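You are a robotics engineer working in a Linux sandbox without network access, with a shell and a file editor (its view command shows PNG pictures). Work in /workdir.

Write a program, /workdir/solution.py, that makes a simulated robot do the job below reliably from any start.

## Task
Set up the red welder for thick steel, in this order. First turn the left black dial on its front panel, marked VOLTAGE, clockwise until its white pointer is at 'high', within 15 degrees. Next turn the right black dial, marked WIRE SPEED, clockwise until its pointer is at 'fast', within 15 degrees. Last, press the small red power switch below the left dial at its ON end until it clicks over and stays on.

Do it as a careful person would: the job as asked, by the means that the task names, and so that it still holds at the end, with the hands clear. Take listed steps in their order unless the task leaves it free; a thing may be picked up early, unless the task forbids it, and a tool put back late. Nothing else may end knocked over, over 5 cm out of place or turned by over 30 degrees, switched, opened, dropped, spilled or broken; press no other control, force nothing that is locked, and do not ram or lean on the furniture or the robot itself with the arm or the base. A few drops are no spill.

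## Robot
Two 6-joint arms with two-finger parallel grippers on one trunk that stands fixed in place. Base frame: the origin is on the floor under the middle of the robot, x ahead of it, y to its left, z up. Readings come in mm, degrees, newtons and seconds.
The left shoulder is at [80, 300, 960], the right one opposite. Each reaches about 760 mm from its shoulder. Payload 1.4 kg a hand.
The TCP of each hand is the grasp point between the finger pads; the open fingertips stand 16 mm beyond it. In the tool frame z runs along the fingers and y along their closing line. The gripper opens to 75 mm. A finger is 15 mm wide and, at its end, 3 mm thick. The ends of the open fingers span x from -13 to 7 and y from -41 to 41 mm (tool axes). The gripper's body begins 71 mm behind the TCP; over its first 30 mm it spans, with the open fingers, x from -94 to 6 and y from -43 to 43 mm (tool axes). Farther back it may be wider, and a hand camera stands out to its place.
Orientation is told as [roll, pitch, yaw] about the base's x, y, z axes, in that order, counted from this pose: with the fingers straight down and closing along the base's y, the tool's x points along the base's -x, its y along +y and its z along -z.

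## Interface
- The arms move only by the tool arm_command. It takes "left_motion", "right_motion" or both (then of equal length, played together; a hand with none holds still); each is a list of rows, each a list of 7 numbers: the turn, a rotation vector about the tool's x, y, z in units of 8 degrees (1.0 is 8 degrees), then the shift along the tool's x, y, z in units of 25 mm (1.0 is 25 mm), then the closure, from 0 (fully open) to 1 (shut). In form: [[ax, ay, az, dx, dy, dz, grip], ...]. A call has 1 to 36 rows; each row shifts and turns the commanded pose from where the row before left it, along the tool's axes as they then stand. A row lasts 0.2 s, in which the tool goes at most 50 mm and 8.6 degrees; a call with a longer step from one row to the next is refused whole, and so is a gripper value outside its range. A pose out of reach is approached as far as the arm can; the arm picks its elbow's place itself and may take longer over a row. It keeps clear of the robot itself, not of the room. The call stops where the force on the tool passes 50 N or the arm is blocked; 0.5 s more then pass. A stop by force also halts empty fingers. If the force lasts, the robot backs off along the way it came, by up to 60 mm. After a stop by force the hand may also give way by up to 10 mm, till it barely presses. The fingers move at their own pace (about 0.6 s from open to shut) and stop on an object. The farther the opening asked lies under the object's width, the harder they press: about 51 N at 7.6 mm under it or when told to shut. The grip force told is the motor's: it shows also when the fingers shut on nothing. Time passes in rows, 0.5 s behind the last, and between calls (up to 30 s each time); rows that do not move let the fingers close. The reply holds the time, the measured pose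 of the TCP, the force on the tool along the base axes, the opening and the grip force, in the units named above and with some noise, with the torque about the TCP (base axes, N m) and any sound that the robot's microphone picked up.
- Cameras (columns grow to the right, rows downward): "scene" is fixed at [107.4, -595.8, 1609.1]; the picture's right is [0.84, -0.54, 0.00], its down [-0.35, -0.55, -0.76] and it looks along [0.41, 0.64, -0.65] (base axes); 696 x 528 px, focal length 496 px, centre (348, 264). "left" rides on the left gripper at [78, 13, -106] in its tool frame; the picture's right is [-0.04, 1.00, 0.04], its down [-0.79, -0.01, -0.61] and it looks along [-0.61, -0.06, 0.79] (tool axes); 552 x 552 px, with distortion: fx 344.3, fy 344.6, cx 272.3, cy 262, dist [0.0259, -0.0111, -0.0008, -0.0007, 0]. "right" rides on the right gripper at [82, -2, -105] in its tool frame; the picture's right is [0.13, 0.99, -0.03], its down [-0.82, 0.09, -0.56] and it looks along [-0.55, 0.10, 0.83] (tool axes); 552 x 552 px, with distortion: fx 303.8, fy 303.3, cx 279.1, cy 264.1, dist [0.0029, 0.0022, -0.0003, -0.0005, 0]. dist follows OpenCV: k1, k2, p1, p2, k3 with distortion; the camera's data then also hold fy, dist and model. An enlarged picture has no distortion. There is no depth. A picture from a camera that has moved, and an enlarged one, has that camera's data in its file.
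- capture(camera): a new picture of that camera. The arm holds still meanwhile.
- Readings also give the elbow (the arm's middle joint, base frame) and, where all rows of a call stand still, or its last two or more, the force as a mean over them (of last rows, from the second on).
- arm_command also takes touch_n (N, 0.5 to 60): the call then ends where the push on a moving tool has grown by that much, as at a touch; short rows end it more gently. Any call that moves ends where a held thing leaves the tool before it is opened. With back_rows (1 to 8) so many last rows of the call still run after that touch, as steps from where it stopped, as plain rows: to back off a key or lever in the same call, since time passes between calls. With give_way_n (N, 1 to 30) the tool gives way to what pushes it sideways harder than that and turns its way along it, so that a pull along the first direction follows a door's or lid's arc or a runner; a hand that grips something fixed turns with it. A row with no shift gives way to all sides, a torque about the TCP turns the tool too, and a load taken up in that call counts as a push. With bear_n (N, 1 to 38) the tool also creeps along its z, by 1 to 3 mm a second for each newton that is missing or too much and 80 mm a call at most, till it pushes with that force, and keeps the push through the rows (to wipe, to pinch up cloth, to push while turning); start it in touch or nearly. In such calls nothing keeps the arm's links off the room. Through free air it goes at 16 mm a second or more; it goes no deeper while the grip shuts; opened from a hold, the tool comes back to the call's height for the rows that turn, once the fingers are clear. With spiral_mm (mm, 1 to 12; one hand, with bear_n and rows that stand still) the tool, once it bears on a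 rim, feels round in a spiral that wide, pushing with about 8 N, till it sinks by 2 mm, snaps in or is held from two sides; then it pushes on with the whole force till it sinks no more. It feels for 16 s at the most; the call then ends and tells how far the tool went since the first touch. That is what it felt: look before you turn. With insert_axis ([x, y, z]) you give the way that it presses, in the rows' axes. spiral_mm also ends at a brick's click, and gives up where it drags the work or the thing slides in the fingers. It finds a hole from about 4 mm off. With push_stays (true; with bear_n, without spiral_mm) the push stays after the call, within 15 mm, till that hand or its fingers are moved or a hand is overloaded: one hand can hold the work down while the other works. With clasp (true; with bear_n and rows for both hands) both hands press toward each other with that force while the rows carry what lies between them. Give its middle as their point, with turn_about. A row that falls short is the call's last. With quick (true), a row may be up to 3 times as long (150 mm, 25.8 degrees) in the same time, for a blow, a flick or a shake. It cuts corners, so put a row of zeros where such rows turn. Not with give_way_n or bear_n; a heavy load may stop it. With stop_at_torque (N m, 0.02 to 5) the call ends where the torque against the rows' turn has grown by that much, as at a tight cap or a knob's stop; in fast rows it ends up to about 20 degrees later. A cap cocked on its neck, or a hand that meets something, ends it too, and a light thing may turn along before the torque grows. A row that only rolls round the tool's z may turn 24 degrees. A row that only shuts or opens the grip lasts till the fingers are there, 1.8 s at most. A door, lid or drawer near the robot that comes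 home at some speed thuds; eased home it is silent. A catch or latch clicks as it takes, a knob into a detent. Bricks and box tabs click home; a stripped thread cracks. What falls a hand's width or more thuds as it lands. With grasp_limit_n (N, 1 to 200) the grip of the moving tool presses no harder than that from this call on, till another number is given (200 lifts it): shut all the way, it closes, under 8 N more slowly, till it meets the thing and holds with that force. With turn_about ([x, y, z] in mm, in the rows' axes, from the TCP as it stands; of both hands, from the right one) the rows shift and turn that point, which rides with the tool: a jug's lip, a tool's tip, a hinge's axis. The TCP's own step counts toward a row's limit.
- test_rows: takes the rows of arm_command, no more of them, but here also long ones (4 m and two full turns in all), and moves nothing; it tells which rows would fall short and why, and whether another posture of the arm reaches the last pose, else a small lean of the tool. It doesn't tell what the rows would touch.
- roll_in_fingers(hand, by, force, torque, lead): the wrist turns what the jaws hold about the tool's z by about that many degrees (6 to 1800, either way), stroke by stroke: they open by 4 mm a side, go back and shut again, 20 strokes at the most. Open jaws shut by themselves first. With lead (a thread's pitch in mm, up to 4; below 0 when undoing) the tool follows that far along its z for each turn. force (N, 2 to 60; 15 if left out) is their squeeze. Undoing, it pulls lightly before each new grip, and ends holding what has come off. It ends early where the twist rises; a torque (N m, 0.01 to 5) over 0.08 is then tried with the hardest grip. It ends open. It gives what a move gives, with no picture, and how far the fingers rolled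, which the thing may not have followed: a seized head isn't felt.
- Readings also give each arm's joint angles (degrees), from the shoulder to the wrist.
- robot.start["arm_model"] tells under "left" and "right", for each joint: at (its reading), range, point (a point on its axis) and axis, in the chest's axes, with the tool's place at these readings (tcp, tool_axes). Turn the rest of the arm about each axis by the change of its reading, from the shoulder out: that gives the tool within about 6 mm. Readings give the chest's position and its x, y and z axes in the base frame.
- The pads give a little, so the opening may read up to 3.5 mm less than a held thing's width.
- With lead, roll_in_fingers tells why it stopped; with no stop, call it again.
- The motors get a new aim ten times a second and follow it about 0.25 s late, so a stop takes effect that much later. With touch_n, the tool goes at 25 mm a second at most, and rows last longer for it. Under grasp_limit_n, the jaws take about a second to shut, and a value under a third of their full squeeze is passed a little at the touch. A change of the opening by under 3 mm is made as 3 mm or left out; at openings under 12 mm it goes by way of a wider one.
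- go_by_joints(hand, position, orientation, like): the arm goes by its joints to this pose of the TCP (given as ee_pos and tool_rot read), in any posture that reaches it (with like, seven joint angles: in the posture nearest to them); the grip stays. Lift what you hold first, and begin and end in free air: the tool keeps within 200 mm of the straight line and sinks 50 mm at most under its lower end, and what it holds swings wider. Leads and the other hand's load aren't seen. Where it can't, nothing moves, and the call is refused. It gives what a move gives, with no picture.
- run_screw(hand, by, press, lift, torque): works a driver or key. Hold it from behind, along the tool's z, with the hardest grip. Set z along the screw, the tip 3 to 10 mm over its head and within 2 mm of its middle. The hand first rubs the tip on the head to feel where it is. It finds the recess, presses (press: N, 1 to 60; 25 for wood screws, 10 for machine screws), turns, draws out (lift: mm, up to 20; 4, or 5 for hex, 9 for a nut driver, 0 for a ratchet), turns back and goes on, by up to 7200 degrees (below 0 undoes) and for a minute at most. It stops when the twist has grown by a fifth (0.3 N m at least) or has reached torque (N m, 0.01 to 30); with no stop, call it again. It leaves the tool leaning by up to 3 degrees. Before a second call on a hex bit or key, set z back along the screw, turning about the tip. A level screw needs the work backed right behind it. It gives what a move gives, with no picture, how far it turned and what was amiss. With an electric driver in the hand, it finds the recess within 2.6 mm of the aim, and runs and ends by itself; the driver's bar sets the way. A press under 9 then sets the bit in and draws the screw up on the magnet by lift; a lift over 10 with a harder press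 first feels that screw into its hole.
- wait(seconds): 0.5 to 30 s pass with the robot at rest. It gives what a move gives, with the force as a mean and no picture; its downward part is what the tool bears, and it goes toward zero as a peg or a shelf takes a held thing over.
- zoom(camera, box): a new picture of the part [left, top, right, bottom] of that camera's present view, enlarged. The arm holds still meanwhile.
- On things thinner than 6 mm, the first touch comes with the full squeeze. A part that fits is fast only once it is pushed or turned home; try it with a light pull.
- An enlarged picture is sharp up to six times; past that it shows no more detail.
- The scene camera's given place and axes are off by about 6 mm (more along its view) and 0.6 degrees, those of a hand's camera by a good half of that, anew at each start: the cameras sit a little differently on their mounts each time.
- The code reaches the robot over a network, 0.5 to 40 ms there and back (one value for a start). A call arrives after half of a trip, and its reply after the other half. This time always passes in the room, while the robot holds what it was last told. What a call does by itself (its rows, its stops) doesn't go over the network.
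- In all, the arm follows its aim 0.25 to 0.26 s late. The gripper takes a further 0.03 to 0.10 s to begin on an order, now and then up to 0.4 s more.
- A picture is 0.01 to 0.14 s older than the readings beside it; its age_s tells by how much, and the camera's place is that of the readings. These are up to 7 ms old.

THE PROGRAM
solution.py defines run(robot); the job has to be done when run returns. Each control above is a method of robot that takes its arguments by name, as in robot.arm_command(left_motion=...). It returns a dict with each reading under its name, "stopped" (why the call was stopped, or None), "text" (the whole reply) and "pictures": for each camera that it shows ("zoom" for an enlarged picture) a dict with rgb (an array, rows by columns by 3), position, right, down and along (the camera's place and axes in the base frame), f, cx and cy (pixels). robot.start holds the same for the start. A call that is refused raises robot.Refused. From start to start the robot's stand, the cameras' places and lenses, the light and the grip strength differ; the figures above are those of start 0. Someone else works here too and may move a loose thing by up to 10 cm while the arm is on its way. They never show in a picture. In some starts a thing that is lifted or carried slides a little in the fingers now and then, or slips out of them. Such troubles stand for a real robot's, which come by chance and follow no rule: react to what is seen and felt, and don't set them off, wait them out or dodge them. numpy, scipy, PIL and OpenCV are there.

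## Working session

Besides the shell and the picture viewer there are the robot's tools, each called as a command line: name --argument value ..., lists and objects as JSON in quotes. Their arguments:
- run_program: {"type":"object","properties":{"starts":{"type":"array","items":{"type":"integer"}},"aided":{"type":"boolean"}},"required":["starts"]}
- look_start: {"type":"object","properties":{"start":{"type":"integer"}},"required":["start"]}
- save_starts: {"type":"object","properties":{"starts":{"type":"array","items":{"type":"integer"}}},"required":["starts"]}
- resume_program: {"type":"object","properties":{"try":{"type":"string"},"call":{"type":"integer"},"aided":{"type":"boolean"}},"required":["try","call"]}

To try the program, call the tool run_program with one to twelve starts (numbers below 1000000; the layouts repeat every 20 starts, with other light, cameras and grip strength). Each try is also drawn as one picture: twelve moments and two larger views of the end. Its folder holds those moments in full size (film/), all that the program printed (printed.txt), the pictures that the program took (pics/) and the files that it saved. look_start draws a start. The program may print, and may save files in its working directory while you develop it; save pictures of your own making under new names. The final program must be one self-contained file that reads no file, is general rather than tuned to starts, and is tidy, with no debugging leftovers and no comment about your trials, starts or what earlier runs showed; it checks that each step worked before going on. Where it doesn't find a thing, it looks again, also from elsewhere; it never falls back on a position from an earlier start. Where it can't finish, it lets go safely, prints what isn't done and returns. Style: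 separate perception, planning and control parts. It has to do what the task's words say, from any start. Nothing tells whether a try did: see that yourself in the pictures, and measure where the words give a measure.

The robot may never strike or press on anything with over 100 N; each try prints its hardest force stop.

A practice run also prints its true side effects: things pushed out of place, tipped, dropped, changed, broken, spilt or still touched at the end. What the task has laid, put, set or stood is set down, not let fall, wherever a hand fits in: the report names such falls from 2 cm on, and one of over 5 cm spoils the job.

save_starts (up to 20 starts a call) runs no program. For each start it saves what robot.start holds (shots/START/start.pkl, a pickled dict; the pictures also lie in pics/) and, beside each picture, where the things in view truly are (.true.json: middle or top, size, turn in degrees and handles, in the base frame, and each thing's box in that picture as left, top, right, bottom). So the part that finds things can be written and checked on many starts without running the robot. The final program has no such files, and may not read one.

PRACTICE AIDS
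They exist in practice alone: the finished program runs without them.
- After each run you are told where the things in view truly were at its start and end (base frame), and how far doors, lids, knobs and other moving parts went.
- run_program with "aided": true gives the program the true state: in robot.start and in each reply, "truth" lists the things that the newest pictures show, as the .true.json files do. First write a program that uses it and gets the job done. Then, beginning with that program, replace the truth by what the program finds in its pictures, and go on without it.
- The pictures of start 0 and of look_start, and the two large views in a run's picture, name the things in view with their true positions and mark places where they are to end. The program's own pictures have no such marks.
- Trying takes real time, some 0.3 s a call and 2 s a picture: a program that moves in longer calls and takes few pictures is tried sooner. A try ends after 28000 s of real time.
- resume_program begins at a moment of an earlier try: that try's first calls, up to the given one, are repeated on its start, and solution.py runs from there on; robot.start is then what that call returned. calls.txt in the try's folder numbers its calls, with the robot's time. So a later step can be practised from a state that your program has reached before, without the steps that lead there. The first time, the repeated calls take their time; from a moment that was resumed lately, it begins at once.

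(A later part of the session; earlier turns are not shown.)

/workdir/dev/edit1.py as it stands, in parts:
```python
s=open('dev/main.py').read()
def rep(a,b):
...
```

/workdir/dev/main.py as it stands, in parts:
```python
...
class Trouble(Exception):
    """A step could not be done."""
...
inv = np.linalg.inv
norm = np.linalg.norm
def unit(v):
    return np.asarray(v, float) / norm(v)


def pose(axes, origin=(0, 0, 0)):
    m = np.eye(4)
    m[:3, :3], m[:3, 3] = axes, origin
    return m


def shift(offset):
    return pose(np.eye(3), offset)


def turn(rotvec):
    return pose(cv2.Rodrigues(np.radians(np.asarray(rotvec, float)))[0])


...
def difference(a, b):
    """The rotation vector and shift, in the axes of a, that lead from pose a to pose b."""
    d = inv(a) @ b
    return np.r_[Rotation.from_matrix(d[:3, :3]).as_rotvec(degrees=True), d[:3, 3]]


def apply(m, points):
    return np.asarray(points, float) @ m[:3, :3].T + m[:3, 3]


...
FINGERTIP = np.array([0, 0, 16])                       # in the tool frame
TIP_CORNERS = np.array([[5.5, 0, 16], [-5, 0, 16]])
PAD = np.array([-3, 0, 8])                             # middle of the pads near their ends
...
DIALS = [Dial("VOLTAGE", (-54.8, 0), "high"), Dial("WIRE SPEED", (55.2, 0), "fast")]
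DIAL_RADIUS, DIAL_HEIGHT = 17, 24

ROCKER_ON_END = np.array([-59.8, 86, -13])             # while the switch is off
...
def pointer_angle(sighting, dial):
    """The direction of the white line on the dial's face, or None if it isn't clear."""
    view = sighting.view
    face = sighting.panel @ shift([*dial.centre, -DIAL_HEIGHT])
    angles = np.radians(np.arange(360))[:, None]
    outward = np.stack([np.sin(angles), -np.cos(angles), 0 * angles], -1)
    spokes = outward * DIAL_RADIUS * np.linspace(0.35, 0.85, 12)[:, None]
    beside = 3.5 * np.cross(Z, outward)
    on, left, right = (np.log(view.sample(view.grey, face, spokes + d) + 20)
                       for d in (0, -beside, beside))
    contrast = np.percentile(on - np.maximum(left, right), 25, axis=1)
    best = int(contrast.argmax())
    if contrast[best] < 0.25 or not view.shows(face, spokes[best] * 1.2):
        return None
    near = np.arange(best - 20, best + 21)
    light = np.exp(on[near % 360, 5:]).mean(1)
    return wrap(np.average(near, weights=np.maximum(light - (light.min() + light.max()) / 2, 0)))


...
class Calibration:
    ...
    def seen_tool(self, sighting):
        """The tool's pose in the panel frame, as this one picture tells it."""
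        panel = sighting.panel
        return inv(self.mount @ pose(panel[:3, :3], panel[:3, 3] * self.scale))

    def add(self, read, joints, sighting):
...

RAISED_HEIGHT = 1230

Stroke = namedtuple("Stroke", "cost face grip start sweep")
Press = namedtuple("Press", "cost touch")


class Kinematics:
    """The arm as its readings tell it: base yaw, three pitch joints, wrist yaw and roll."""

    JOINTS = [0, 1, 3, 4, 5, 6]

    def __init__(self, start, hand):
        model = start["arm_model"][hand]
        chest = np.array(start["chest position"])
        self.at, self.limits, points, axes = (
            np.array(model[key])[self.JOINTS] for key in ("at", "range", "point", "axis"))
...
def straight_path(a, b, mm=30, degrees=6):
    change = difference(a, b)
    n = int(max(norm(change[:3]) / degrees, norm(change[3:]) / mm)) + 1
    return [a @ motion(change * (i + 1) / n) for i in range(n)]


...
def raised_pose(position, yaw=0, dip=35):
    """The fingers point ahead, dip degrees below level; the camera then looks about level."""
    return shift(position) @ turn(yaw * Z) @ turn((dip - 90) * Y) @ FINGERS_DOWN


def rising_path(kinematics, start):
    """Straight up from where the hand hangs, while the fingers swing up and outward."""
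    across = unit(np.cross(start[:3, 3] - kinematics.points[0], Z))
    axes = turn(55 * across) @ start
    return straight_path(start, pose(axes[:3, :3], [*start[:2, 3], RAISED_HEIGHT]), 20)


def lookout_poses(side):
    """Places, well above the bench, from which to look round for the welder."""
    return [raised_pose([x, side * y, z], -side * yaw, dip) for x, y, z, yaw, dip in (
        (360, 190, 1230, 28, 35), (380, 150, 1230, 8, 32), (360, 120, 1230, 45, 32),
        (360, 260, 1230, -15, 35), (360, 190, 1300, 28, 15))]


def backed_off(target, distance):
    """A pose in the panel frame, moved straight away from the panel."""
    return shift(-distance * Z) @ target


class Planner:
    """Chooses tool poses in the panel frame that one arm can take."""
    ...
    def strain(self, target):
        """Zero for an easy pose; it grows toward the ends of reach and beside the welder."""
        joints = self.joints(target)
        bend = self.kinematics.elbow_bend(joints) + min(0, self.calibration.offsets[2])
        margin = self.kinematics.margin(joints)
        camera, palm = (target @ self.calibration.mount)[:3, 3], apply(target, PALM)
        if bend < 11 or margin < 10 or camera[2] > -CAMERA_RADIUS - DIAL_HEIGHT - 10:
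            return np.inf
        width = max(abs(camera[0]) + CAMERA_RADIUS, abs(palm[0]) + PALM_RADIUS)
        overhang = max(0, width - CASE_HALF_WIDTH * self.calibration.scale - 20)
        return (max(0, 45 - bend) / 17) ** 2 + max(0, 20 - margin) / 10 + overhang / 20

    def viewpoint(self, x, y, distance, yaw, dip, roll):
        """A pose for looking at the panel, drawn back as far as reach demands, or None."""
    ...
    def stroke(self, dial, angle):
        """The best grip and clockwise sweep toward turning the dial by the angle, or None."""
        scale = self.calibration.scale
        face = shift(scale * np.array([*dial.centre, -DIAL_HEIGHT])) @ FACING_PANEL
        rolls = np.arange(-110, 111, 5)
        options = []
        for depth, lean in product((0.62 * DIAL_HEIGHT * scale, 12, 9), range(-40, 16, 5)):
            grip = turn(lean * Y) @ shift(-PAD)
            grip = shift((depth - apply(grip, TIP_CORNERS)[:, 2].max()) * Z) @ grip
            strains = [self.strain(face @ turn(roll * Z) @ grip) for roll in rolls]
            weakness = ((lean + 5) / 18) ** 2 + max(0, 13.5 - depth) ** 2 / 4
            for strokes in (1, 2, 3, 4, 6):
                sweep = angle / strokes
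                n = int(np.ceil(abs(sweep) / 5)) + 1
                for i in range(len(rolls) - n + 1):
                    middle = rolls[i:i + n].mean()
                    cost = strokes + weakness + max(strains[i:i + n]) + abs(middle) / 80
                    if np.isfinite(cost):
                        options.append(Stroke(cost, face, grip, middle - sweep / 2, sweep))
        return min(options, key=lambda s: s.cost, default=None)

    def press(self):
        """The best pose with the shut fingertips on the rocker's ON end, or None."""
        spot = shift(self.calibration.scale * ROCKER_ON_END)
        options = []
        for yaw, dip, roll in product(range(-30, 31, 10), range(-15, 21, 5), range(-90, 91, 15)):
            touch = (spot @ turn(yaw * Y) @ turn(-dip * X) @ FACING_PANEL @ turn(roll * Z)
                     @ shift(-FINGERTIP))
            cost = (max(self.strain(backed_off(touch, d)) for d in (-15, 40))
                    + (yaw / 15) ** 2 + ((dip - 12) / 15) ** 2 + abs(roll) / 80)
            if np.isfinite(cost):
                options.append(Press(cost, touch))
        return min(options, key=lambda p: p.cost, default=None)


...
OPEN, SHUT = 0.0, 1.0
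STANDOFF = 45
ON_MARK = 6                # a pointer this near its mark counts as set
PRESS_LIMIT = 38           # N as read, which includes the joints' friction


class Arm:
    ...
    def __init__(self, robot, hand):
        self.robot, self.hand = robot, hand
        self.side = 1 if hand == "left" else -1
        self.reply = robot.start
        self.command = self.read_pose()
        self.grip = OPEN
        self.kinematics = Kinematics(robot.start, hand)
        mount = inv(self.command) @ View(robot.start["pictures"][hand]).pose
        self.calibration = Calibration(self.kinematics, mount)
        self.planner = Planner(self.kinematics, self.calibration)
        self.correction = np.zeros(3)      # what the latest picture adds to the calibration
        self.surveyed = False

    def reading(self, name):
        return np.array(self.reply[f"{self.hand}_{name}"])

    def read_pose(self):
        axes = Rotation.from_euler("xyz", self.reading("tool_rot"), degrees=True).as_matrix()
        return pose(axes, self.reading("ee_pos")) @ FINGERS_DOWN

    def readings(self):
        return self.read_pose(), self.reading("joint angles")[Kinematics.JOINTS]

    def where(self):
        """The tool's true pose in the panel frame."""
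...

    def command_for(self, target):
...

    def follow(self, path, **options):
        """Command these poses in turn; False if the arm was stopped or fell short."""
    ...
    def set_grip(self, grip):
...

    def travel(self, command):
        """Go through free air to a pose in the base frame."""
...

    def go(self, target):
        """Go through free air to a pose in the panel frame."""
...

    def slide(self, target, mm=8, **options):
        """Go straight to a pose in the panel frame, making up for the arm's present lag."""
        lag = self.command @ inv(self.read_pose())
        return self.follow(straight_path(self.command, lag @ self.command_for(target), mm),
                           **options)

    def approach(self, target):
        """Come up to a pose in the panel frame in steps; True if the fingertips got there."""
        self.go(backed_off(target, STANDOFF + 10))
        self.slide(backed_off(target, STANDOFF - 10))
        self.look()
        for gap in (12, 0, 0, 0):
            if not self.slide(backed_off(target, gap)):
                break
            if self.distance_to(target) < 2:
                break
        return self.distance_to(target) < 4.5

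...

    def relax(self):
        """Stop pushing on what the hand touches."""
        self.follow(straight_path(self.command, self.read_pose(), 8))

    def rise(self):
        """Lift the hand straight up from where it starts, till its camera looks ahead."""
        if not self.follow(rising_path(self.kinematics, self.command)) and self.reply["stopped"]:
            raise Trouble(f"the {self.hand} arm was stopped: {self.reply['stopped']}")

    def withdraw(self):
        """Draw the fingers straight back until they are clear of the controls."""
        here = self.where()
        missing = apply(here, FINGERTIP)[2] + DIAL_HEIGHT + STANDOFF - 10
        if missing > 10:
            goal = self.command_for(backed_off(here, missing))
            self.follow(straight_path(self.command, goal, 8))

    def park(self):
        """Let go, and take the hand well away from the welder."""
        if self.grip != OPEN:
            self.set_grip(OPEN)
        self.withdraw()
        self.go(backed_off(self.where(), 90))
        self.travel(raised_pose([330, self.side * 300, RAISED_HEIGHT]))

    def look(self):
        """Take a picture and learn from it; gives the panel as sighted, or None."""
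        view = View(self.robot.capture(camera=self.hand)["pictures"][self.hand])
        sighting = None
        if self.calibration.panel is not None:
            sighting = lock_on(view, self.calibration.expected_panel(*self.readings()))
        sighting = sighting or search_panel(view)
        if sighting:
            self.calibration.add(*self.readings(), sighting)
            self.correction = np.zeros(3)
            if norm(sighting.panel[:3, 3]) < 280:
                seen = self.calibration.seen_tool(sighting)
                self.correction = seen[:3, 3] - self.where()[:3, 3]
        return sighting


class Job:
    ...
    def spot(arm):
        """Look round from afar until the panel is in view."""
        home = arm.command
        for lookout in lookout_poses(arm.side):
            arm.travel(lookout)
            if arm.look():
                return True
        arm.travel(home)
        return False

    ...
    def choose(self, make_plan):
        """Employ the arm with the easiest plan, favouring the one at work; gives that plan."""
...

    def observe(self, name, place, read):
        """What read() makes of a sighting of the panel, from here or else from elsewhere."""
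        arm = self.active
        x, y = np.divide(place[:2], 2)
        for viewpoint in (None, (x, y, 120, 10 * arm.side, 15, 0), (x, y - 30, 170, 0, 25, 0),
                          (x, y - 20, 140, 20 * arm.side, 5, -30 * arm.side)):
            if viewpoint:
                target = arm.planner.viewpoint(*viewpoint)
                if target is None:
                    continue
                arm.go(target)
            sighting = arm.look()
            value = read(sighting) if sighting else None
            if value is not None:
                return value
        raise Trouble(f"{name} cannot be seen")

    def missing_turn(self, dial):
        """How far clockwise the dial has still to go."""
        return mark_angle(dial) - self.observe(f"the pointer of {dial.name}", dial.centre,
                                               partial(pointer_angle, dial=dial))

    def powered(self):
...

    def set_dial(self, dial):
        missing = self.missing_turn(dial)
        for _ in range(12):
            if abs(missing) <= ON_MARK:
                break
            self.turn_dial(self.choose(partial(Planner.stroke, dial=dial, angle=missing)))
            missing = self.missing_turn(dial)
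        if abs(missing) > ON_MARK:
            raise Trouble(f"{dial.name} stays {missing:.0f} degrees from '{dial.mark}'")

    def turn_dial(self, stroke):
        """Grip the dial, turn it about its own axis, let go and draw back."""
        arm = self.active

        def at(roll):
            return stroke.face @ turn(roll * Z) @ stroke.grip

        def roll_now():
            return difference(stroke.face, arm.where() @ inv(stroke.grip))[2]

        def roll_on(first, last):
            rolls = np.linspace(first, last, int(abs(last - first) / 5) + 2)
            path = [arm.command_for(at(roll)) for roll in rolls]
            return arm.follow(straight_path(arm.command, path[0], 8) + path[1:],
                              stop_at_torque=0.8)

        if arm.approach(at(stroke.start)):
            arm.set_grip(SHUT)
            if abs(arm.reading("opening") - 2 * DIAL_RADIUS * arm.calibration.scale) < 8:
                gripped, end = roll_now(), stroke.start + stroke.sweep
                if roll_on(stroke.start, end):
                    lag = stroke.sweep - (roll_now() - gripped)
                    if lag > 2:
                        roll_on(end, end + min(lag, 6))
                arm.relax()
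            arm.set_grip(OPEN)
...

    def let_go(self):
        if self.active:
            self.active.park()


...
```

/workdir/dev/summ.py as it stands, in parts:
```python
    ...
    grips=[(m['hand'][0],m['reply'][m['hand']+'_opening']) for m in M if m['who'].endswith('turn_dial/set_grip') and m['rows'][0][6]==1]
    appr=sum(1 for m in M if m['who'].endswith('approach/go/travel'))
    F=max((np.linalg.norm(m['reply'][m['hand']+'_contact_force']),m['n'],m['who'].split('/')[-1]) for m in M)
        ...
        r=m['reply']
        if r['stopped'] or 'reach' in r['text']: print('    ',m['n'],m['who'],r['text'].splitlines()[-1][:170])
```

```bash
cd /workdir && cp dev/main.py dev/main_v2.py && cat > dev/edit2.py <<'E'
s=open('dev/main.py').read()
def rep(a,b):
    global s
    assert s.count(a)==1,(s.count(a),a)
    s=s.replace(a,b)
def between(a,b,new):
    global s
    assert s.count(a)==1,(s.count(a),a)
    i=s.index(a); j=s.index(b,i)
    s=s[:i]+new+s[j:]
between('def rising_path(','def lookout_poses(','''def pose_above(kinematics, start):
    """Straight above where the hand hangs, with the fingers swung up and outward."""
    across = unit(np.cross(start[:3, 3] - kinematics.points[0], Z))
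    axes = turn(55 * across) @ start
    return pose(axes[:3, :3], [*start[:2, 3], RAISED_HEIGHT])


def parking_pose(side):
    """Out of the other arm's way."""
    return raised_pose([320, side * 340, RAISED_HEIGHT], side * 10)


''')
between('        rolls = np.arange(-110, 111, 5)','    def press(self):','''        rolls = np.arange(-110, 111, 5)
        sizes = {abs(angle) / n for n in (1, 2, 3, 4) if abs(angle) / n > SHORTEST_SWEEP}
        sizes.add(min(abs(angle), SHORTEST_SWEEP))
        options = []
        for depth, lean in product((0.62 * DIAL_HEIGHT * scale, 12, 10.5, 9, 7.5, 6),
                                   range(-40, 16, 5)):
            grip = turn(lean * Y) @ shift(-PAD)
            grip = shift((depth - apply(grip, TIP_CORNERS)[:, 2].max()) * Z) @ grip
            strains = [self.strain(face @ turn(roll * Z) @ grip) for roll in rolls]
            weakness = ((lean + 5) / 18) ** 2 + max(0, 13.5 - depth) ** 2 / 4
            for size in sizes:
                sweep, n = np.copysign(size, angle), int(round(size / 5)) + 1
                for i in range(len(rolls) - n + 1):
                    middle = (rolls[i] + rolls[i + n - 1]) / 2
                    cost = (np.ceil(angle / sweep - 0.1) + weakness + max(strains[i:i + n])
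                            + abs(middle) / 80)
                    if np.isfinite(cost):
                        options.append(Stroke(cost, face, grip, middle - sweep / 2, sweep))
        return min(options, key=lambda s: s.cost, default=None)

''')
rep('''RAISED_HEIGHT = 1230
''','''RAISED_HEIGHT = 1230
SHORTEST_SWEEP = 25        # after a shorter one, a dial may snap back into its detent
''')
rep('if bend < 11 or','if bend < 10 or')
between('    def approach(self, target):','    def relax(self):','''    def offset_from(self, target):
        """How far the fingertips are beside a pose in the panel frame, and how far short."""
        offset = apply(target, FINGERTIP) - apply(self.where(), FINGERTIP)
        return norm(offset[:2]), offset[2]

    def approach(self, target, tolerance):
        """Come up to a pose in the panel frame; True if the fingertips got there.

        Every step goes forward, since the arm's lag jumps when its joints reverse.
        """
        self.go(backed_off(target, STANDOFF + 15))
        self.go(backed_off(target, STANDOFF - 5))
        self.look()
        if not all(self.slide(backed_off(target, gap)) for gap in (20, 8, 0)):
            return False
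        _, short = self.offset_from(target)
        if short > 1.5:
            self.nudge(min(short, 4))
        beside, short = self.offset_from(target)
        return beside < tolerance and short < 3

    def nudge(self, distance):
        """Move the command toward the panel."""
        return self.follow([shift(distance * self.calibration.panel[:3, 2]) @ self.command])

    def push_till_click(self, touch):
        """Press on a spot in short steps, till it clicks, resists too hard or is missed."""
        for _ in range(16):
            if not self.nudge(1.5) or "click" in (self.reply.get("heard") or ""):
                break
            force = -self.reading("contact_force") @ self.calibration.panel[:3, 2]
            if force > PRESS_LIMIT or self.offset_from(touch)[0] > 8:
                break

''')
between('    def rise(self):','    def withdraw(self):','''    def rise(self):
        """Lift the hand from where it hangs, feeling for things that stick out above it."""
        def creep(goal):
            return self.follow(straight_path(self.command, goal, 20), touch_n=TOUCH_LIMIT)

        self.set_grip(SHUT)                            # the hand is slimmer that way
        above = pose_above(self.kinematics, self.command)
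        if self.command[0, 3] < NEAR_TRUNK:
            creep(shift(-40 * X) @ self.command)
        for sidestep in (35, -70, 105, None):
            if creep(above):
                break
            if sidestep is None:
                raise Trouble(f"the {self.hand} hand cannot be lifted")
            creep(shift([0, self.side * sidestep, -15]) @ self.command)
        self.grip = OPEN
        self.travel(parking_pose(self.side))

''')
rep('''        self.travel(raised_pose([330, self.side * 300, RAISED_HEIGHT]))''','''        self.travel(parking_pose(self.side))''')
rep('''        if sighting:
            self.calibration.add(*self.readings(), sighting)
            self.correction = np.zeros(3)
            if norm(sighting.panel[:3, 3]) < 280:
                seen = self.calibration.seen_tool(sighting)
                self.correction = seen[:3, 3] - self.where()[:3, 3]
''','''        self.correction = np.zeros(3)
        if sighting and not self.surveyed:
            self.calibration.add(*self.readings(), sighting)
        elif sighting and norm(sighting.panel[:3, 3]) < 280:
            seen = self.calibration.seen_tool(sighting)
            self.correction = apply(seen, FINGERTIP) - apply(self.where(), FINGERTIP)
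''')
rep('''PRESS_LIMIT = 38           # N as read, which includes the joints' friction
''','''NEAR_TRUNK = 420           # a hand no farther ahead than this has free air behind it
TOUCH_LIMIT = 20           # N as read, which includes the joints' friction
PRESS_LIMIT = 38
''')
rep('''        home = arm.command
        for lookout''','''        for lookout''')
rep('''        arm.travel(home)
''','''        arm.travel(parking_pose(arm.side))
''')
between('    def observe(self, name, place, read):','    def missing_turn(','''    def observe(self, name, place, read):
        """What read() makes of a sighting of this place on the panel, from here or elsewhere."""
        arm = self.active
        x, y = np.divide(place[:2], 2)
        viewpoints = [(x, y, 120, 10 * arm.side, 15, 0), (x, y - 30, 170, 0, 25, 0),
                      (x, y - 20, 140, 20 * arm.side, 5, -30 * arm.side)]
        targets = [t for t in (arm.planner.viewpoint(*v) for v in viewpoints) if t is not None]
        if norm(apply(arm.where(), FINGERTIP)[:2] - place[:2]) < 70:
            targets.insert(0, None)                    # farther aside, a finger may hide it
        for target in targets:
            if target is not None:
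                arm.go(target)
            sighting = arm.look()
            value = read(sighting) if sighting else None
            if value is not None:
                return value
        raise Trouble(f"{name} cannot be seen")

''')
between('    def set_dial(self, dial):','    def let_go(self):','''    def set_dial(self, dial):
        missing, idle_strokes = self.missing_turn(dial), 0
        while abs(missing) > ON_MARK:
            if idle_strokes == 6:
                raise Trouble(f"{dial.name} stays {missing:.0f} degrees from '{dial.mark}'")
            self.turn_dial(self.choose(partial(Planner.stroke, dial=dial, angle=missing)))
            before, missing = missing, self.missing_turn(dial)
            idle_strokes += abs(missing) > abs(before) - 4

    def turn_dial(self, stroke):
        """Grip the dial, turn it about its own axis, let go and draw back."""
        arm = self.active
        if arm.approach(stroke.at(stroke.start), tolerance=6):
            arm.set_grip(SHUT)
            if abs(arm.reading("opening") / arm.calibration.scale - DIAL_WIDTH) < 7:
                arm.sweep(stroke)
                arm.relax()
            arm.set_grip(OPEN)
        arm.withdraw()

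    def switch_on(self):
        if self.powered():
            return
        for lower in (0, 0, 2.5, -2.5, 0):
            touch = shift(lower * Y) @ self.choose(Planner.press).touch
            arm = self.active
            arm.set_grip(SHUT)
            if arm.approach(backed_off(touch, 6), tolerance=4):
                arm.push_till_click(touch)
            arm.withdraw()
            if self.powered():
                return
        raise Trouble("the POWER lamp stays dark")

''')
rep('''    def relax(self):
''','''    def sweep(self, stroke):
        """Roll the gripped dial through the stroke, unless it keeps resisting."""
        roll, end = stroke.start, stroke.start + stroke.sweep
        while abs(end - roll) > 3:
            rolls = np.linspace(roll, end, int(abs(end - roll) / 5) + 2)
            first, *rest = (self.command_for(stroke.at(r)) for r in rolls)
            if self.follow(straight_path(self.command, first, 8) + rest,
                           stop_at_torque=TWIST_LIMIT):
                break
            before, roll = roll, stroke.roll_of(self.where())
            if abs(end - roll) > abs(end - before) - 5:
                break

    def relax(self):
''')
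rep('''PRESS_LIMIT = 38
''','''PRESS_LIMIT = 38           # likewise
TWIST_LIMIT = 1.0          # N m
''')
rep('''Stroke = namedtuple("Stroke", "cost face grip start sweep")
Press = namedtuple("Press", "cost touch")
''','''Press = namedtuple("Press", "cost touch")


class Stroke(namedtuple("Stroke", "cost face grip start sweep")):
    """A grip on a dial's face, rolled about the dial's axis from start on by sweep."""

    def at(self, roll):
        return self.face @ turn(roll * Z) @ self.grip

    def roll_of(self, tool):
        return difference(self.face, tool @ inv(self.grip))[2]
''')
rep('''DIAL_RADIUS, DIAL_HEIGHT = 17, 24
''','''DIAL_WIDTH, DIAL_HEIGHT, POINTER_LENGTH = 37, 24, 17
''')
rep('outward * DIAL_RADIUS *','outward * POINTER_LENGTH *')
between('    def slide(self, target, mm=8, **options):','    def offset_from(','''    def slide(self, target):
        """Go straight to a pose in the panel frame, making up for the arm's present lag."""
        lag = self.command @ inv(self.read_pose())
        self.follow(straight_path(self.command, lag @ self.command_for(target), 8))
        return not self.reply["stopped"]

''')
open('dev/main.py','w').write(s)
E
python3 dev/edit2.py && grep -n "DIAL_RADIUS\|rising_path" dev/main.py; cat dev/main.py dev/wrap.py > solution.py && python3 -c "import solution" && sed -i "s#endswith('approach/go/travel'))#endswith('approach/go/travel'))//2#" dev/summ.py && sed -i "s#r\['text'\].splitlines()\[-1\]\[:170\]#[t[:170] for t in r['text'].splitlines() if 'reach' in t or t.startswith('stopped')]#" dev/summ.py
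```

```text
(no output)
```

run_program --starts '[15,25,12,33,22,6,3,19]' --aided true

```text
start 15: the program ran to its end; ended at 145 s after 84 calls; force stops 0; side effects: none; picture: runs/008_start15/film.png
truly, at the start (base frame, mm): voltage dial middle [699.0, 142.0, 1194.0], turned to -30.0 degrees (shut -90.0, open 90.0); wire speed dial middle [712.0, 26.0, 1194.0], turned to 40.0 degrees (shut -120.0, open 120.0); welder power switch middle [705.0, 149.0, 1092.0], turned to -12.0 degrees (shut -12.0, open 12.0); vice screw bar middle [369.0, -189.0, 981.0], turned to -0.0 degrees (shut 0.0, open 200.0); vice jaw middle [448.0, -181.0, 1007.0], slid to -0.0 (shut 0.0, open 85.0); magnetic earth clamp middle [568.0, 375.0, 968.0], turned -84.0 degrees; earth lead middle [402.0, 236.0, 725.0]
truly, at the end (base frame, mm): voltage dial middle [699.0, 142.0, 1194.0], turned to 89.3 degrees (shut -90.0, open 90.0); wire speed dial middle [712.0, 26.0, 1194.0], turned to 113.9 degrees (shut -120.0, open 120.0); welder power switch middle [705.0, 149.0, 1093.0], turned to 11.9 degrees (shut -12.0, open 12.0); vice screw bar middle [369.0, -189.0, 981.0], turned to -0.0 degrees (shut 0.0, open 200.0); vice jaw middle [448.0, -181.0, 1007.0], slid to -0.0 (shut 0.0, open 85.0)
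truly, parts that move: voltage dial turns from -90 (shut) to 90 (open) degrees: -30 at the start, -30 to 89.5 on the way, 89.3 at the end; wire speed dial turns from -120 (shut) to 120 (open) degrees: 40 at the start, 39.9 to 113.9 on the way, 113.9 at the end; welder power switch turns from -12 (shut) to 12 (open) degrees: -12 at the start, -12 to 11.9 on the way, 11.9 at the end; vice screw bar turns from 0 (shut) to 200 (open) degrees: -0 at the start, -0 to -0 on the way, -0 at the end; vice jaw slides from 0 (shut) to 85 (open) mm: -0 at the start, -0 to -0 on the way, -0 at the end; wire spool door turns from 0 (shut) to 90 (open) degrees: 0 at the start, 0 to 0 on the way, 0 at the end; gas valve turns from 0 (shut) to 180 (open) degrees: 0 at the start, 0 to 0 on the way, 0 at the end
Done: VOLTAGE to 'high'
Done: WIRE SPEED to 'fast'
Done: power switch on

start 25: the program ran to its end; ended at 215 s after 140 calls; force stops 0; side effects: none; picture: runs/008_start25/film.png
truly, at the start (base frame, mm): voltage dial middle [756.0, 15.0, 1191.0], turned to -30.0 degrees (shut -90.0, open 90.0); wire speed dial middle [757.0, -102.0, 1191.0], turned to 40.0 degrees (shut -120.0, open 120.0); welder power switch middle [764.0, 20.0, 1090.0], turned to -12.0 degrees (shut -12.0, open 12.0); vice screw bar middle [396.0, -278.0, 980.0], turned to -0.0 degrees (shut 0.0, open 200.0); vice jaw middle [475.0, -278.0, 1006.0], slid to -0.0 (shut 0.0, open 85.0); earth lead middle [473.0, 139.0, 726.0]; magnetic earth clamp middle [652.0, 258.0, 967.0], turned -90.0 degrees
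truly, at the end (base frame, mm): voltage dial middle [756.0, 15.0, 1191.0], turned to 90.0 degrees (shut -90.0, open 90.0); wire speed dial middle [757.0, -102.0, 1191.0], turned to 115.4 degrees (shut -120.0, open 120.0); welder power switch middle [764.0, 20.0, 1091.0], turned to 12.0 degrees (shut -12.0, open 12.0); vice screw bar middle [396.0, -278.0, 980.0], turned to -0.0 degrees (shut 0.0, open 200.0); vice jaw middle [475.0, -278.0, 1006.0], slid to -0.0 (shut 0.0, open 85.0); magnetic earth clamp middle [652.0, 258.0, 967.0], turned -90.0 degrees
truly, parts that move: voltage dial turns from -90 (shut) to 90 (open) degrees: -30 at the start, -31.8 to 90 on the way, 90 at the end; wire speed dial turns from -120 (shut) to 120 (open) degrees: 40 at the start, 40 to 115.4 on the way, 115.4 at the end; welder power switch turns from -12 (shut) to 12 (open) degrees: -12 at the start, -12 to 12 on the way, 12 at the end; vice screw bar turns from 0 (shut) to 200 (open) degrees: -0 at the start, -0 to -0 on the way, -0 at the end; vice jaw slides from 0 (shut) to 85 (open) mm: -0 at the start, -0 to -0 on the way, -0 at the end; wire spool door turns from 0 (shut) to 90 (open) degrees: 0 at the start, 0 to 0 on the way, 0 at the end; gas valve turns from 0 (shut) to 180 (open) degrees: 0 at the start, 0 to 0 on the way, 0 at the end; flow gauge needle turns from -120 (shut) to 120 (open) degrees: -120 at the start, -120 to -120 on the way, -120 at the end
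Done: VOLTAGE to 'high'
Done: WIRE SPEED to 'fast'
Done: power switch on

start 12: the program ran to its end; ended at 126 s after 73 calls; force stops 0; side effects: none; picture: runs/008_start12/film.png
truly, at the start (base frame, mm): voltage dial middle [712.0, 113.0, 1176.0], turned to -30.0 degrees (shut -90.0, open 90.0); wire speed dial middle [706.0, -2.0, 1176.0], turned to 40.0 degrees (shut -120.0, open 120.0); welder power switch middle [720.0, 118.0, 1076.0], turned to -12.0 degrees (shut -12.0, open 12.0); vice screw bar middle [342.0, -155.0, 968.0], turned to 0.0 degrees (shut 0.0, open 200.0); vice jaw middle [419.0, -159.0, 993.0], slid to 0.0 (shut 0.0, open 83.0); earth lead middle [441.0, 251.0, 718.0]; magnetic earth clamp middle [624.0, 358.0, 955.0], turned -93.0 degrees
truly, at the end (base frame, mm): voltage dial middle [712.0, 113.0, 1176.0], turned to 89.4 degrees (shut -90.0, open 90.0); wire speed dial middle [706.0, -2.0, 1176.0], turned to 114.7 degrees (shut -120.0, open 120.0); welder power switch middle [720.0, 118.0, 1077.0], turned to 12.0 degrees (shut -12.0, open 12.0); vice jaw middle [419.0, -159.0, 993.0], slid to 0.0 (shut 0.0, open 83.0); vice screw bar middle [342.0, -155.0, 968.0], turned to 0.0 degrees (shut 0.0, open 200.0); magnetic earth clamp middle [624.0, 358.0, 955.0], turned -93.0 degrees
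truly, parts that move: voltage dial turns from -90 (shut) to 90 (open) degrees: -30 at the start, -30.2 to 89.4 on the way, 89.4 at the end; wire speed dial turns from -120 (shut) to 120 (open) degrees: 40 at the start, 40 to 114.7 on the way, 114.7 at the end; welder power switch turns from -12 (shut) to 12 (open) degrees: -12 at the start, -12 to 12 on the way, 12 at the end; vice screw bar turns from 0 (shut) to 200 (open) degrees: 0 at the start, 0 to 0 on the way, 0 at the end; vice jaw slides from 0 (shut) to 83 (open) mm: 0 at the start, 0 to 0 on the way, 0 at the end; wire spool door turns from 0 (shut) to 90 (open) degrees: 0 at the start, 0 to 0 on the way, 0 at the end; gas valve turns from 0 (shut) to 180 (open) degrees: 0 at the start, 0 to 0 on the way, 0 at the end; flow gauge needle turns from -120 (shut) to 120 (open) degrees: -120 at the start, -120 to -120 on the way, -120 at the end
Done: VOLTAGE to 'high'
Done: WIRE SPEED to 'fast'
Done: power switch on

start 33: the program ran to its end; ended at 145 s after 86 calls; force stops 0; side effects: none; picture: runs/008_start33/film.png
truly, at the start (base frame, mm): voltage dial middle [634.0, -45.0, 1045.0], turned to -30.0 degrees (shut -90.0, open 90.0); wire speed dial middle [630.0, -146.0, 1045.0], turned to 40.0 degrees (shut -120.0, open 120.0); welder power switch middle [640.0, -41.0, 957.0], turned to -12.0 degrees (shut -12.0, open 12.0); vice screw bar middle [310.0, -287.0, 862.0], turned to -0.0 degrees (shut 0.0, open 200.0); vice jaw middle [379.0, -290.0, 884.0], slid to -0.0 (shut 0.0, open 74.0); magnetic earth clamp middle [552.0, 170.0, 850.0], turned -92.0 degrees; short steel tube middle [648.0, 249.0, 875.0], turned -44.0 degrees; lid middle [585.0, -280.0, 979.0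], turned 166.0 degrees; spray can middle [585.0, -280.0, 902.0], turned 166.0 degrees
truly, at the end (base frame, mm): voltage dial middle [634.0, -45.0, 1045.0], turned to 90.0 degrees (shut -90.0, open 90.0); wire speed dial middle [630.0, -146.0, 1045.0], turned to 115.9 degrees (shut -120.0, open 120.0); welder power switch middle [640.0, -41.0, 959.0], turned to 12.0 degrees (shut -12.0, open 12.0); vice jaw middle [379.0, -290.0, 884.0], slid to -0.0 (shut 0.0, open 74.0); lid middle [585.0, -280.0, 979.0], turned 166.0 degrees; vice screw bar middle [310.0, -287.0, 862.0], turned to -0.0 degrees (shut 0.0, open 200.0); spray can middle [585.0, -280.0, 902.0], turned 166.0 degrees
truly, parts that move: voltage dial turns from -90 (shut) to 90 (open) degrees: -30 at the start, -30.7 to 90 on the way, 90 at the end; wire speed dial turns from -120 (shut) to 120 (open) degrees: 40 at the start, 40 to 116 on the way, 115.9 at the end; welder power switch turns from -12 (shut) to 12 (open) degrees: -12 at the start, -12 to 12 on the way, 12 at the end; vice screw bar turns from 0 (shut) to 200 (open) degrees: -0 at the start, -0 to -0 on the way, -0 at the end; vice jaw slides from 0 (shut) to 74 (open) mm: -0 at the start, -0 to -0 on the way, -0 at the end; wire spool door turns from 0 (shut) to 90 (open) degrees: 0 at the start, 0 to 0 on the way, 0 at the end; gas valve turns from 0 (shut) to 180 (open) degrees: 0 at the start, 0 to 0 on the way, 0 at the end; degreaser spray bottle trigger turns from 0 (shut) to 20 (open) degrees: -0 at the start, -0 to -0 on the way, -0 at the end
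Done: VOLTAGE to 'high'
Done: WIRE SPEED to 'fast'
Done: power switch on

start 22: the program ran to its end; ended at 158 s after 82 calls; force stops 0; side effects: none; picture: runs/008_start22/film.png
truly, at the start (base frame, mm): voltage dial middle [657.0, -84.0, 1053.0], turned to -30.0 degrees (shut -90.0, open 90.0); wire speed dial middle [647.0, -186.0, 1053.0], turned to 40.0 degrees (shut -120.0, open 120.0); welder power switch middle [664.0, -80.0, 964.0], turned to -12.0 degrees (shut -12.0, open 12.0); vice jaw middle [384.0, -314.0, 890.0], slid to 0.0 (shut 0.0, open 75.0); vice screw bar middle [314.0, -307.0, 868.0], turned to 0.0 degrees (shut 0.0, open 200.0); spray can middle [605.0, -371.0, 908.0], turned 82.0 degrees; lid middle [605.0, -371.0, 986.0], turned 82.0 degrees; magnetic earth clamp middle [588.0, 138.0, 856.0], turned -96.0 degrees; white spirit bottle middle [744.0, -323.0, 938.0], turned 16.0 degrees; short steel tube middle [699.0, 232.0, 881.0], turned -50.0 degrees; short steel tube middle [726.0, 330.0, 881.0], turned -96.0 degrees; earth lead middle [419.0, 50.0, 644.0]; steel practice plate middle [726.0, 424.0, 827.0], turned -94.0 degrees; penetrating oil can middle [803.0, 46.0, 900.0], turned -127.0 degrees; lid middle [803.0, 46.0, 968.0], turned -127.0 degrees; steel practice plate middle [744.0, 554.0, 827.0], turned -100.0 degrees
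truly, at the end (base frame, mm): voltage dial middle [657.0, -84.0, 1053.0], turned to 89.9 degrees (shut -90.0, open 90.0); wire speed dial middle [647.0, -186.0, 1053.0], turned to 114.3 degrees (shut -120.0, open 120.0); welder power switch middle [664.0, -80.0, 966.0], turned to 11.9 degrees (shut -12.0, open 12.0); vice jaw middle [384.0, -314.0, 890.0], slid to 0.0 (shut 0.0, open 75.0); vice screw bar middle [314.0, -307.0, 868.0], turned to 0.0 degrees (shut 0.0, open 200.0); lid middle [605.0, -371.0, 986.0], turned 82.0 degrees; spray can middle [605.0, -371.0, 908.0], turned 82.0 degrees
truly, parts that move: voltage dial turns from -90 (shut) to 90 (open) degrees: -30 at the start, -30 to 89.9 on the way, 89.9 at the end; wire speed dial turns from -120 (shut) to 120 (open) degrees: 40 at the start, 40 to 114.3 on the way, 114.3 at the end; welder power switch turns from -12 (shut) to 12 (open) degrees: -12 at the start, -12 to 12 on the way, 11.9 at the end; vice jaw slides from 0 (shut) to 75 (open) mm: 0 at the start, 0 to 0 on the way, 0 at the end; vice screw bar turns from 0 (shut) to 200 (open) degrees: 0 at the start, 0 to 0 on the way, 0 at the end; wire spool door turns from 0 (shut) to 90 (open) degrees: 0 at the start, 0 to 0 on the way, 0 at the end; gas valve turns from 0 (shut) to 180 (open) degrees: 0 at the start, 0 to 0 on the way, 0 at the end
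Done: VOLTAGE to 'high'
Done: WIRE SPEED to 'fast'
Done: power switch on

start 6: the program ran to its end; ended at 121 s after 72 calls; force stops 0; side effects: none; picture: runs/008_start6/film.png
truly, at the start (base frame, mm): voltage dial middle [655.0, 104.0, 1199.0], turned to -30.0 degrees (shut -90.0, open 90.0); wire speed dial middle [660.0, -13.0, 1199.0], turned to 40.0 degrees (shut -120.0, open 120.0); welder power switch middle [662.0, 109.0, 1097.0], turned to -12.0 degrees (shut -12.0, open 12.0); vice screw bar middle [304.0, -204.0, 987.0], turned to -0.0 degrees (shut 0.0, open 200.0); vice jaw middle [383.0, -200.0, 1013.0], slid to -0.0 (shut 0.0, open 85.0); magnetic earth clamp middle [542.0, 344.0, 974.0], turned -88.0 degrees; earth lead middle [366.0, 218.0, 732.0]
truly, at the end (base frame, mm): voltage dial middle [655.0, 104.0, 1199.0], turned to 89.3 degrees (shut -90.0, open 90.0); wire speed dial middle [660.0, -13.0, 1199.0], turned to 113.2 degrees (shut -120.0, open 120.0); welder power switch middle [662.0, 109.0, 1099.0], turned to 12.0 degrees (shut -12.0, open 12.0); vice jaw middle [383.0, -200.0, 1013.0], slid to -0.0 (shut 0.0, open 85.0); vice screw bar middle [304.0, -204.0, 987.0], turned to -0.0 degrees (shut 0.0, open 200.0)
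truly, parts that move: voltage dial turns from -90 (shut) to 90 (open) degrees: -30 at the start, -30.1 to 89.3 on the way, 89.3 at the end; wire speed dial turns from -120 (shut) to 120 (open) degrees: 40 at the start, 40 to 113.2 on the way, 113.2 at the end; welder power switch turns from -12 (shut) to 12 (open) degrees: -12 at the start, -12 to 12 on the way, 12 at the end; vice screw bar turns from 0 (shut) to 200 (open) degrees: -0 at the start, -0 to -0 on the way, -0 at the end; vice jaw slides from 0 (shut) to 85 (open) mm: -0 at the start, -0 to -0 on the way, -0 at the end; wire spool door turns from 0 (shut) to 90 (open) degrees: 0 at the start, 0 to 0 on the way, 0 at the end; flow gauge needle turns from -120 (shut) to 120 (open) degrees: -120 at the start, -120 to -120 on the way, -120 at the end; gas valve turns from 0 (shut) to 180 (open) degrees: 0 at the start, 0 to 0 on the way, 0 at the end
Done: VOLTAGE to 'high'
Done: WIRE SPEED to 'fast'
Done: power switch on

start 3: the program ran to its end; ended at 166 s after 86 calls; force stops 0; side effects: none; picture: runs/008_start3/film.png
truly, at the start (base frame, mm): voltage dial middle [714.0, 31.0, 1043.0], turned to -30.0 degrees (shut -90.0, open 90.0); wire speed dial middle [711.0, -72.0, 1043.0], turned to 40.0 degrees (shut -120.0, open 120.0); welder power switch middle [721.0, 35.0, 953.0], turned to -12.0 degrees (shut -12.0, open 12.0); vice screw bar middle [386.0, -215.0, 857.0], turned to 0.0 degrees (shut 0.0, open 200.0); vice jaw middle [456.0, -218.0, 879.0], slid to 0.0 (shut 0.0, open 75.0); magnetic earth clamp middle [630.0, 249.0, 845.0], turned -92.0 degrees; earth lead middle [467.0, 150.0, 633.0]; short steel tube middle [743.0, 385.0, 870.0], turned -92.0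 degrees; short steel tube middle [755.0, 450.0, 870.0], turned -92.0 degrees; steel practice plate middle [735.0, 546.0, 816.0], turned -91.0 degrees
truly, at the end (base frame, mm): voltage dial middle [714.0, 31.0, 1043.0], turned to 89.6 degrees (shut -90.0, open 90.0); wire speed dial middle [711.0, -72.0, 1043.0], turned to 115.4 degrees (shut -120.0, open 120.0); welder power switch middle [721.0, 35.0, 955.0], turned to 11.9 degrees (shut -12.0, open 12.0); vice jaw middle [456.0, -218.0, 879.0], slid to 0.0 (shut 0.0, open 75.0); vice screw bar middle [386.0, -215.0, 857.0], turned to 0.0 degrees (shut 0.0, open 200.0)
truly, parts that move: voltage dial turns from -90 (shut) to 90 (open) degrees: -30 at the start, -30.3 to 89.6 on the way, 89.6 at the end; wire speed dial turns from -120 (shut) to 120 (open) degrees: 40 at the start, 40 to 115.4 on the way, 115.4 at the end; welder power switch turns from -12 (shut) to 12 (open) degrees: -12 at the start, -12 to 11.9 on the way, 11.9 at the end; vice screw bar turns from 0 (shut) to 200 (open) degrees: 0 at the start, 0 to 0 on the way, 0 at the end; vice jaw slides from 0 (shut) to 75 (open) mm: 0 at the start, 0 to 0 on the way, 0 at the end; wire spool door turns from 0 (shut) to 90 (open) degrees: 0 at the start, 0 to 0 on the way, 0 at the end; gas valve turns from 0 (shut) to 180 (open) degrees: 0 at the start, 0 to 0 on the way, 0 at the end; flow gauge needle turns from -120 (shut) to 120 (open) degrees: -120 at the start, -120 to -120 on the way, -120 at the end
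Done: VOLTAGE to 'high'
Done: WIRE SPEED to 'fast'
Done: power switch on

start 19: the program ran to its end; ended at 126 s after 68 calls; force stops 0; side effects: none; picture: runs/008_start19/film.png
truly, at the start (base frame, mm): voltage dial middle [663.0, 37.0, 1062.0], turned to -30.0 degrees (shut -90.0, open 90.0); wire speed dial middle [664.0, -66.0, 1062.0], turned to 40.0 degrees (shut -120.0, open 120.0); welder power switch middle [669.0, 42.0, 973.0], turned to -12.0 degrees (shut -12.0, open 12.0); vice screw bar middle [347.0, -226.0, 876.0], turned to 0.0 degrees (shut 0.0, open 200.0); magnetic earth clamp middle [568.0, 251.0, 864.0], turned -89.0 degrees; vice jaw middle [417.0, -225.0, 898.0], slid to 0.0 (shut 0.0, open 75.0); earth lead middle [409.0, 143.0, 651.0]; short steel tube middle [677.0, 447.0, 889.0], turned -110.0 degrees; short steel tube middle [714.0, 349.0, 889.0], turned -48.0 degrees; water bottle middle [669.0, -246.0, 958.0], turned -175.0 degrees; steel practice plate middle [695.0, 543.0, 835.0], turned -70.0 degrees; water bottle cap middle [669.0, -246.0, 1080.0], turned -175.0 degrees; sanding block middle [806.0, 357.0, 847.0], turned 12.0 degrees
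truly, at the end (base frame, mm): voltage dial middle [663.0, 37.0, 1062.0], turned to 89.2 degrees (shut -90.0, open 90.0); wire speed dial middle [664.0, -66.0, 1062.0], turned to 114.6 degrees (shut -120.0, open 120.0); welder power switch middle [669.0, 42.0, 974.0], turned to 11.9 degrees (shut -12.0, open 12.0); vice jaw middle [417.0, -225.0, 898.0], slid to 0.0 (shut 0.0, open 75.0); vice screw bar middle [347.0, -226.0, 876.0], turned to 0.0 degrees (shut 0.0, open 200.0); water bottle cap middle [669.0, -246.0, 1080.0], turned -175.0 degrees
truly, parts that move: voltage dial turns from -90 (shut) to 90 (open) degrees: -30 at the start, -30.1 to 89.2 on the way, 89.2 at the end; wire speed dial turns from -120 (shut) to 120 (open) degrees: 40 at the start, 40 to 114.6 on the way, 114.6 at the end; welder power switch turns from -12 (shut) to 12 (open) degrees: -12 at the start, -12 to 11.9 on the way, 11.9 at the end; vice screw bar turns from 0 (shut) to 200 (open) degrees: 0 at the start, 0 to 0 on the way, 0 at the end; vice jaw slides from 0 (shut) to 75 (open) mm: 0 at the start, 0 to 0 on the way, 0 at the end; wire spool door turns from 0 (shut) to 90 (open) degrees: 0 at the start, 0 to 0 on the way, 0 at the end; wire spool turns from 0 (shut) to 360 (open) degrees: 0 at the start, 0 to 0 on the way, 0 at the end; gas valve turns from 0 (shut) to 180 (open) degrees: 0 at the start, 0 to 0 on the way, 0 at the end
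Done: VOLTAGE to 'high'
Done: WIRE SPEED to 'fast'
Done: power switch on
```

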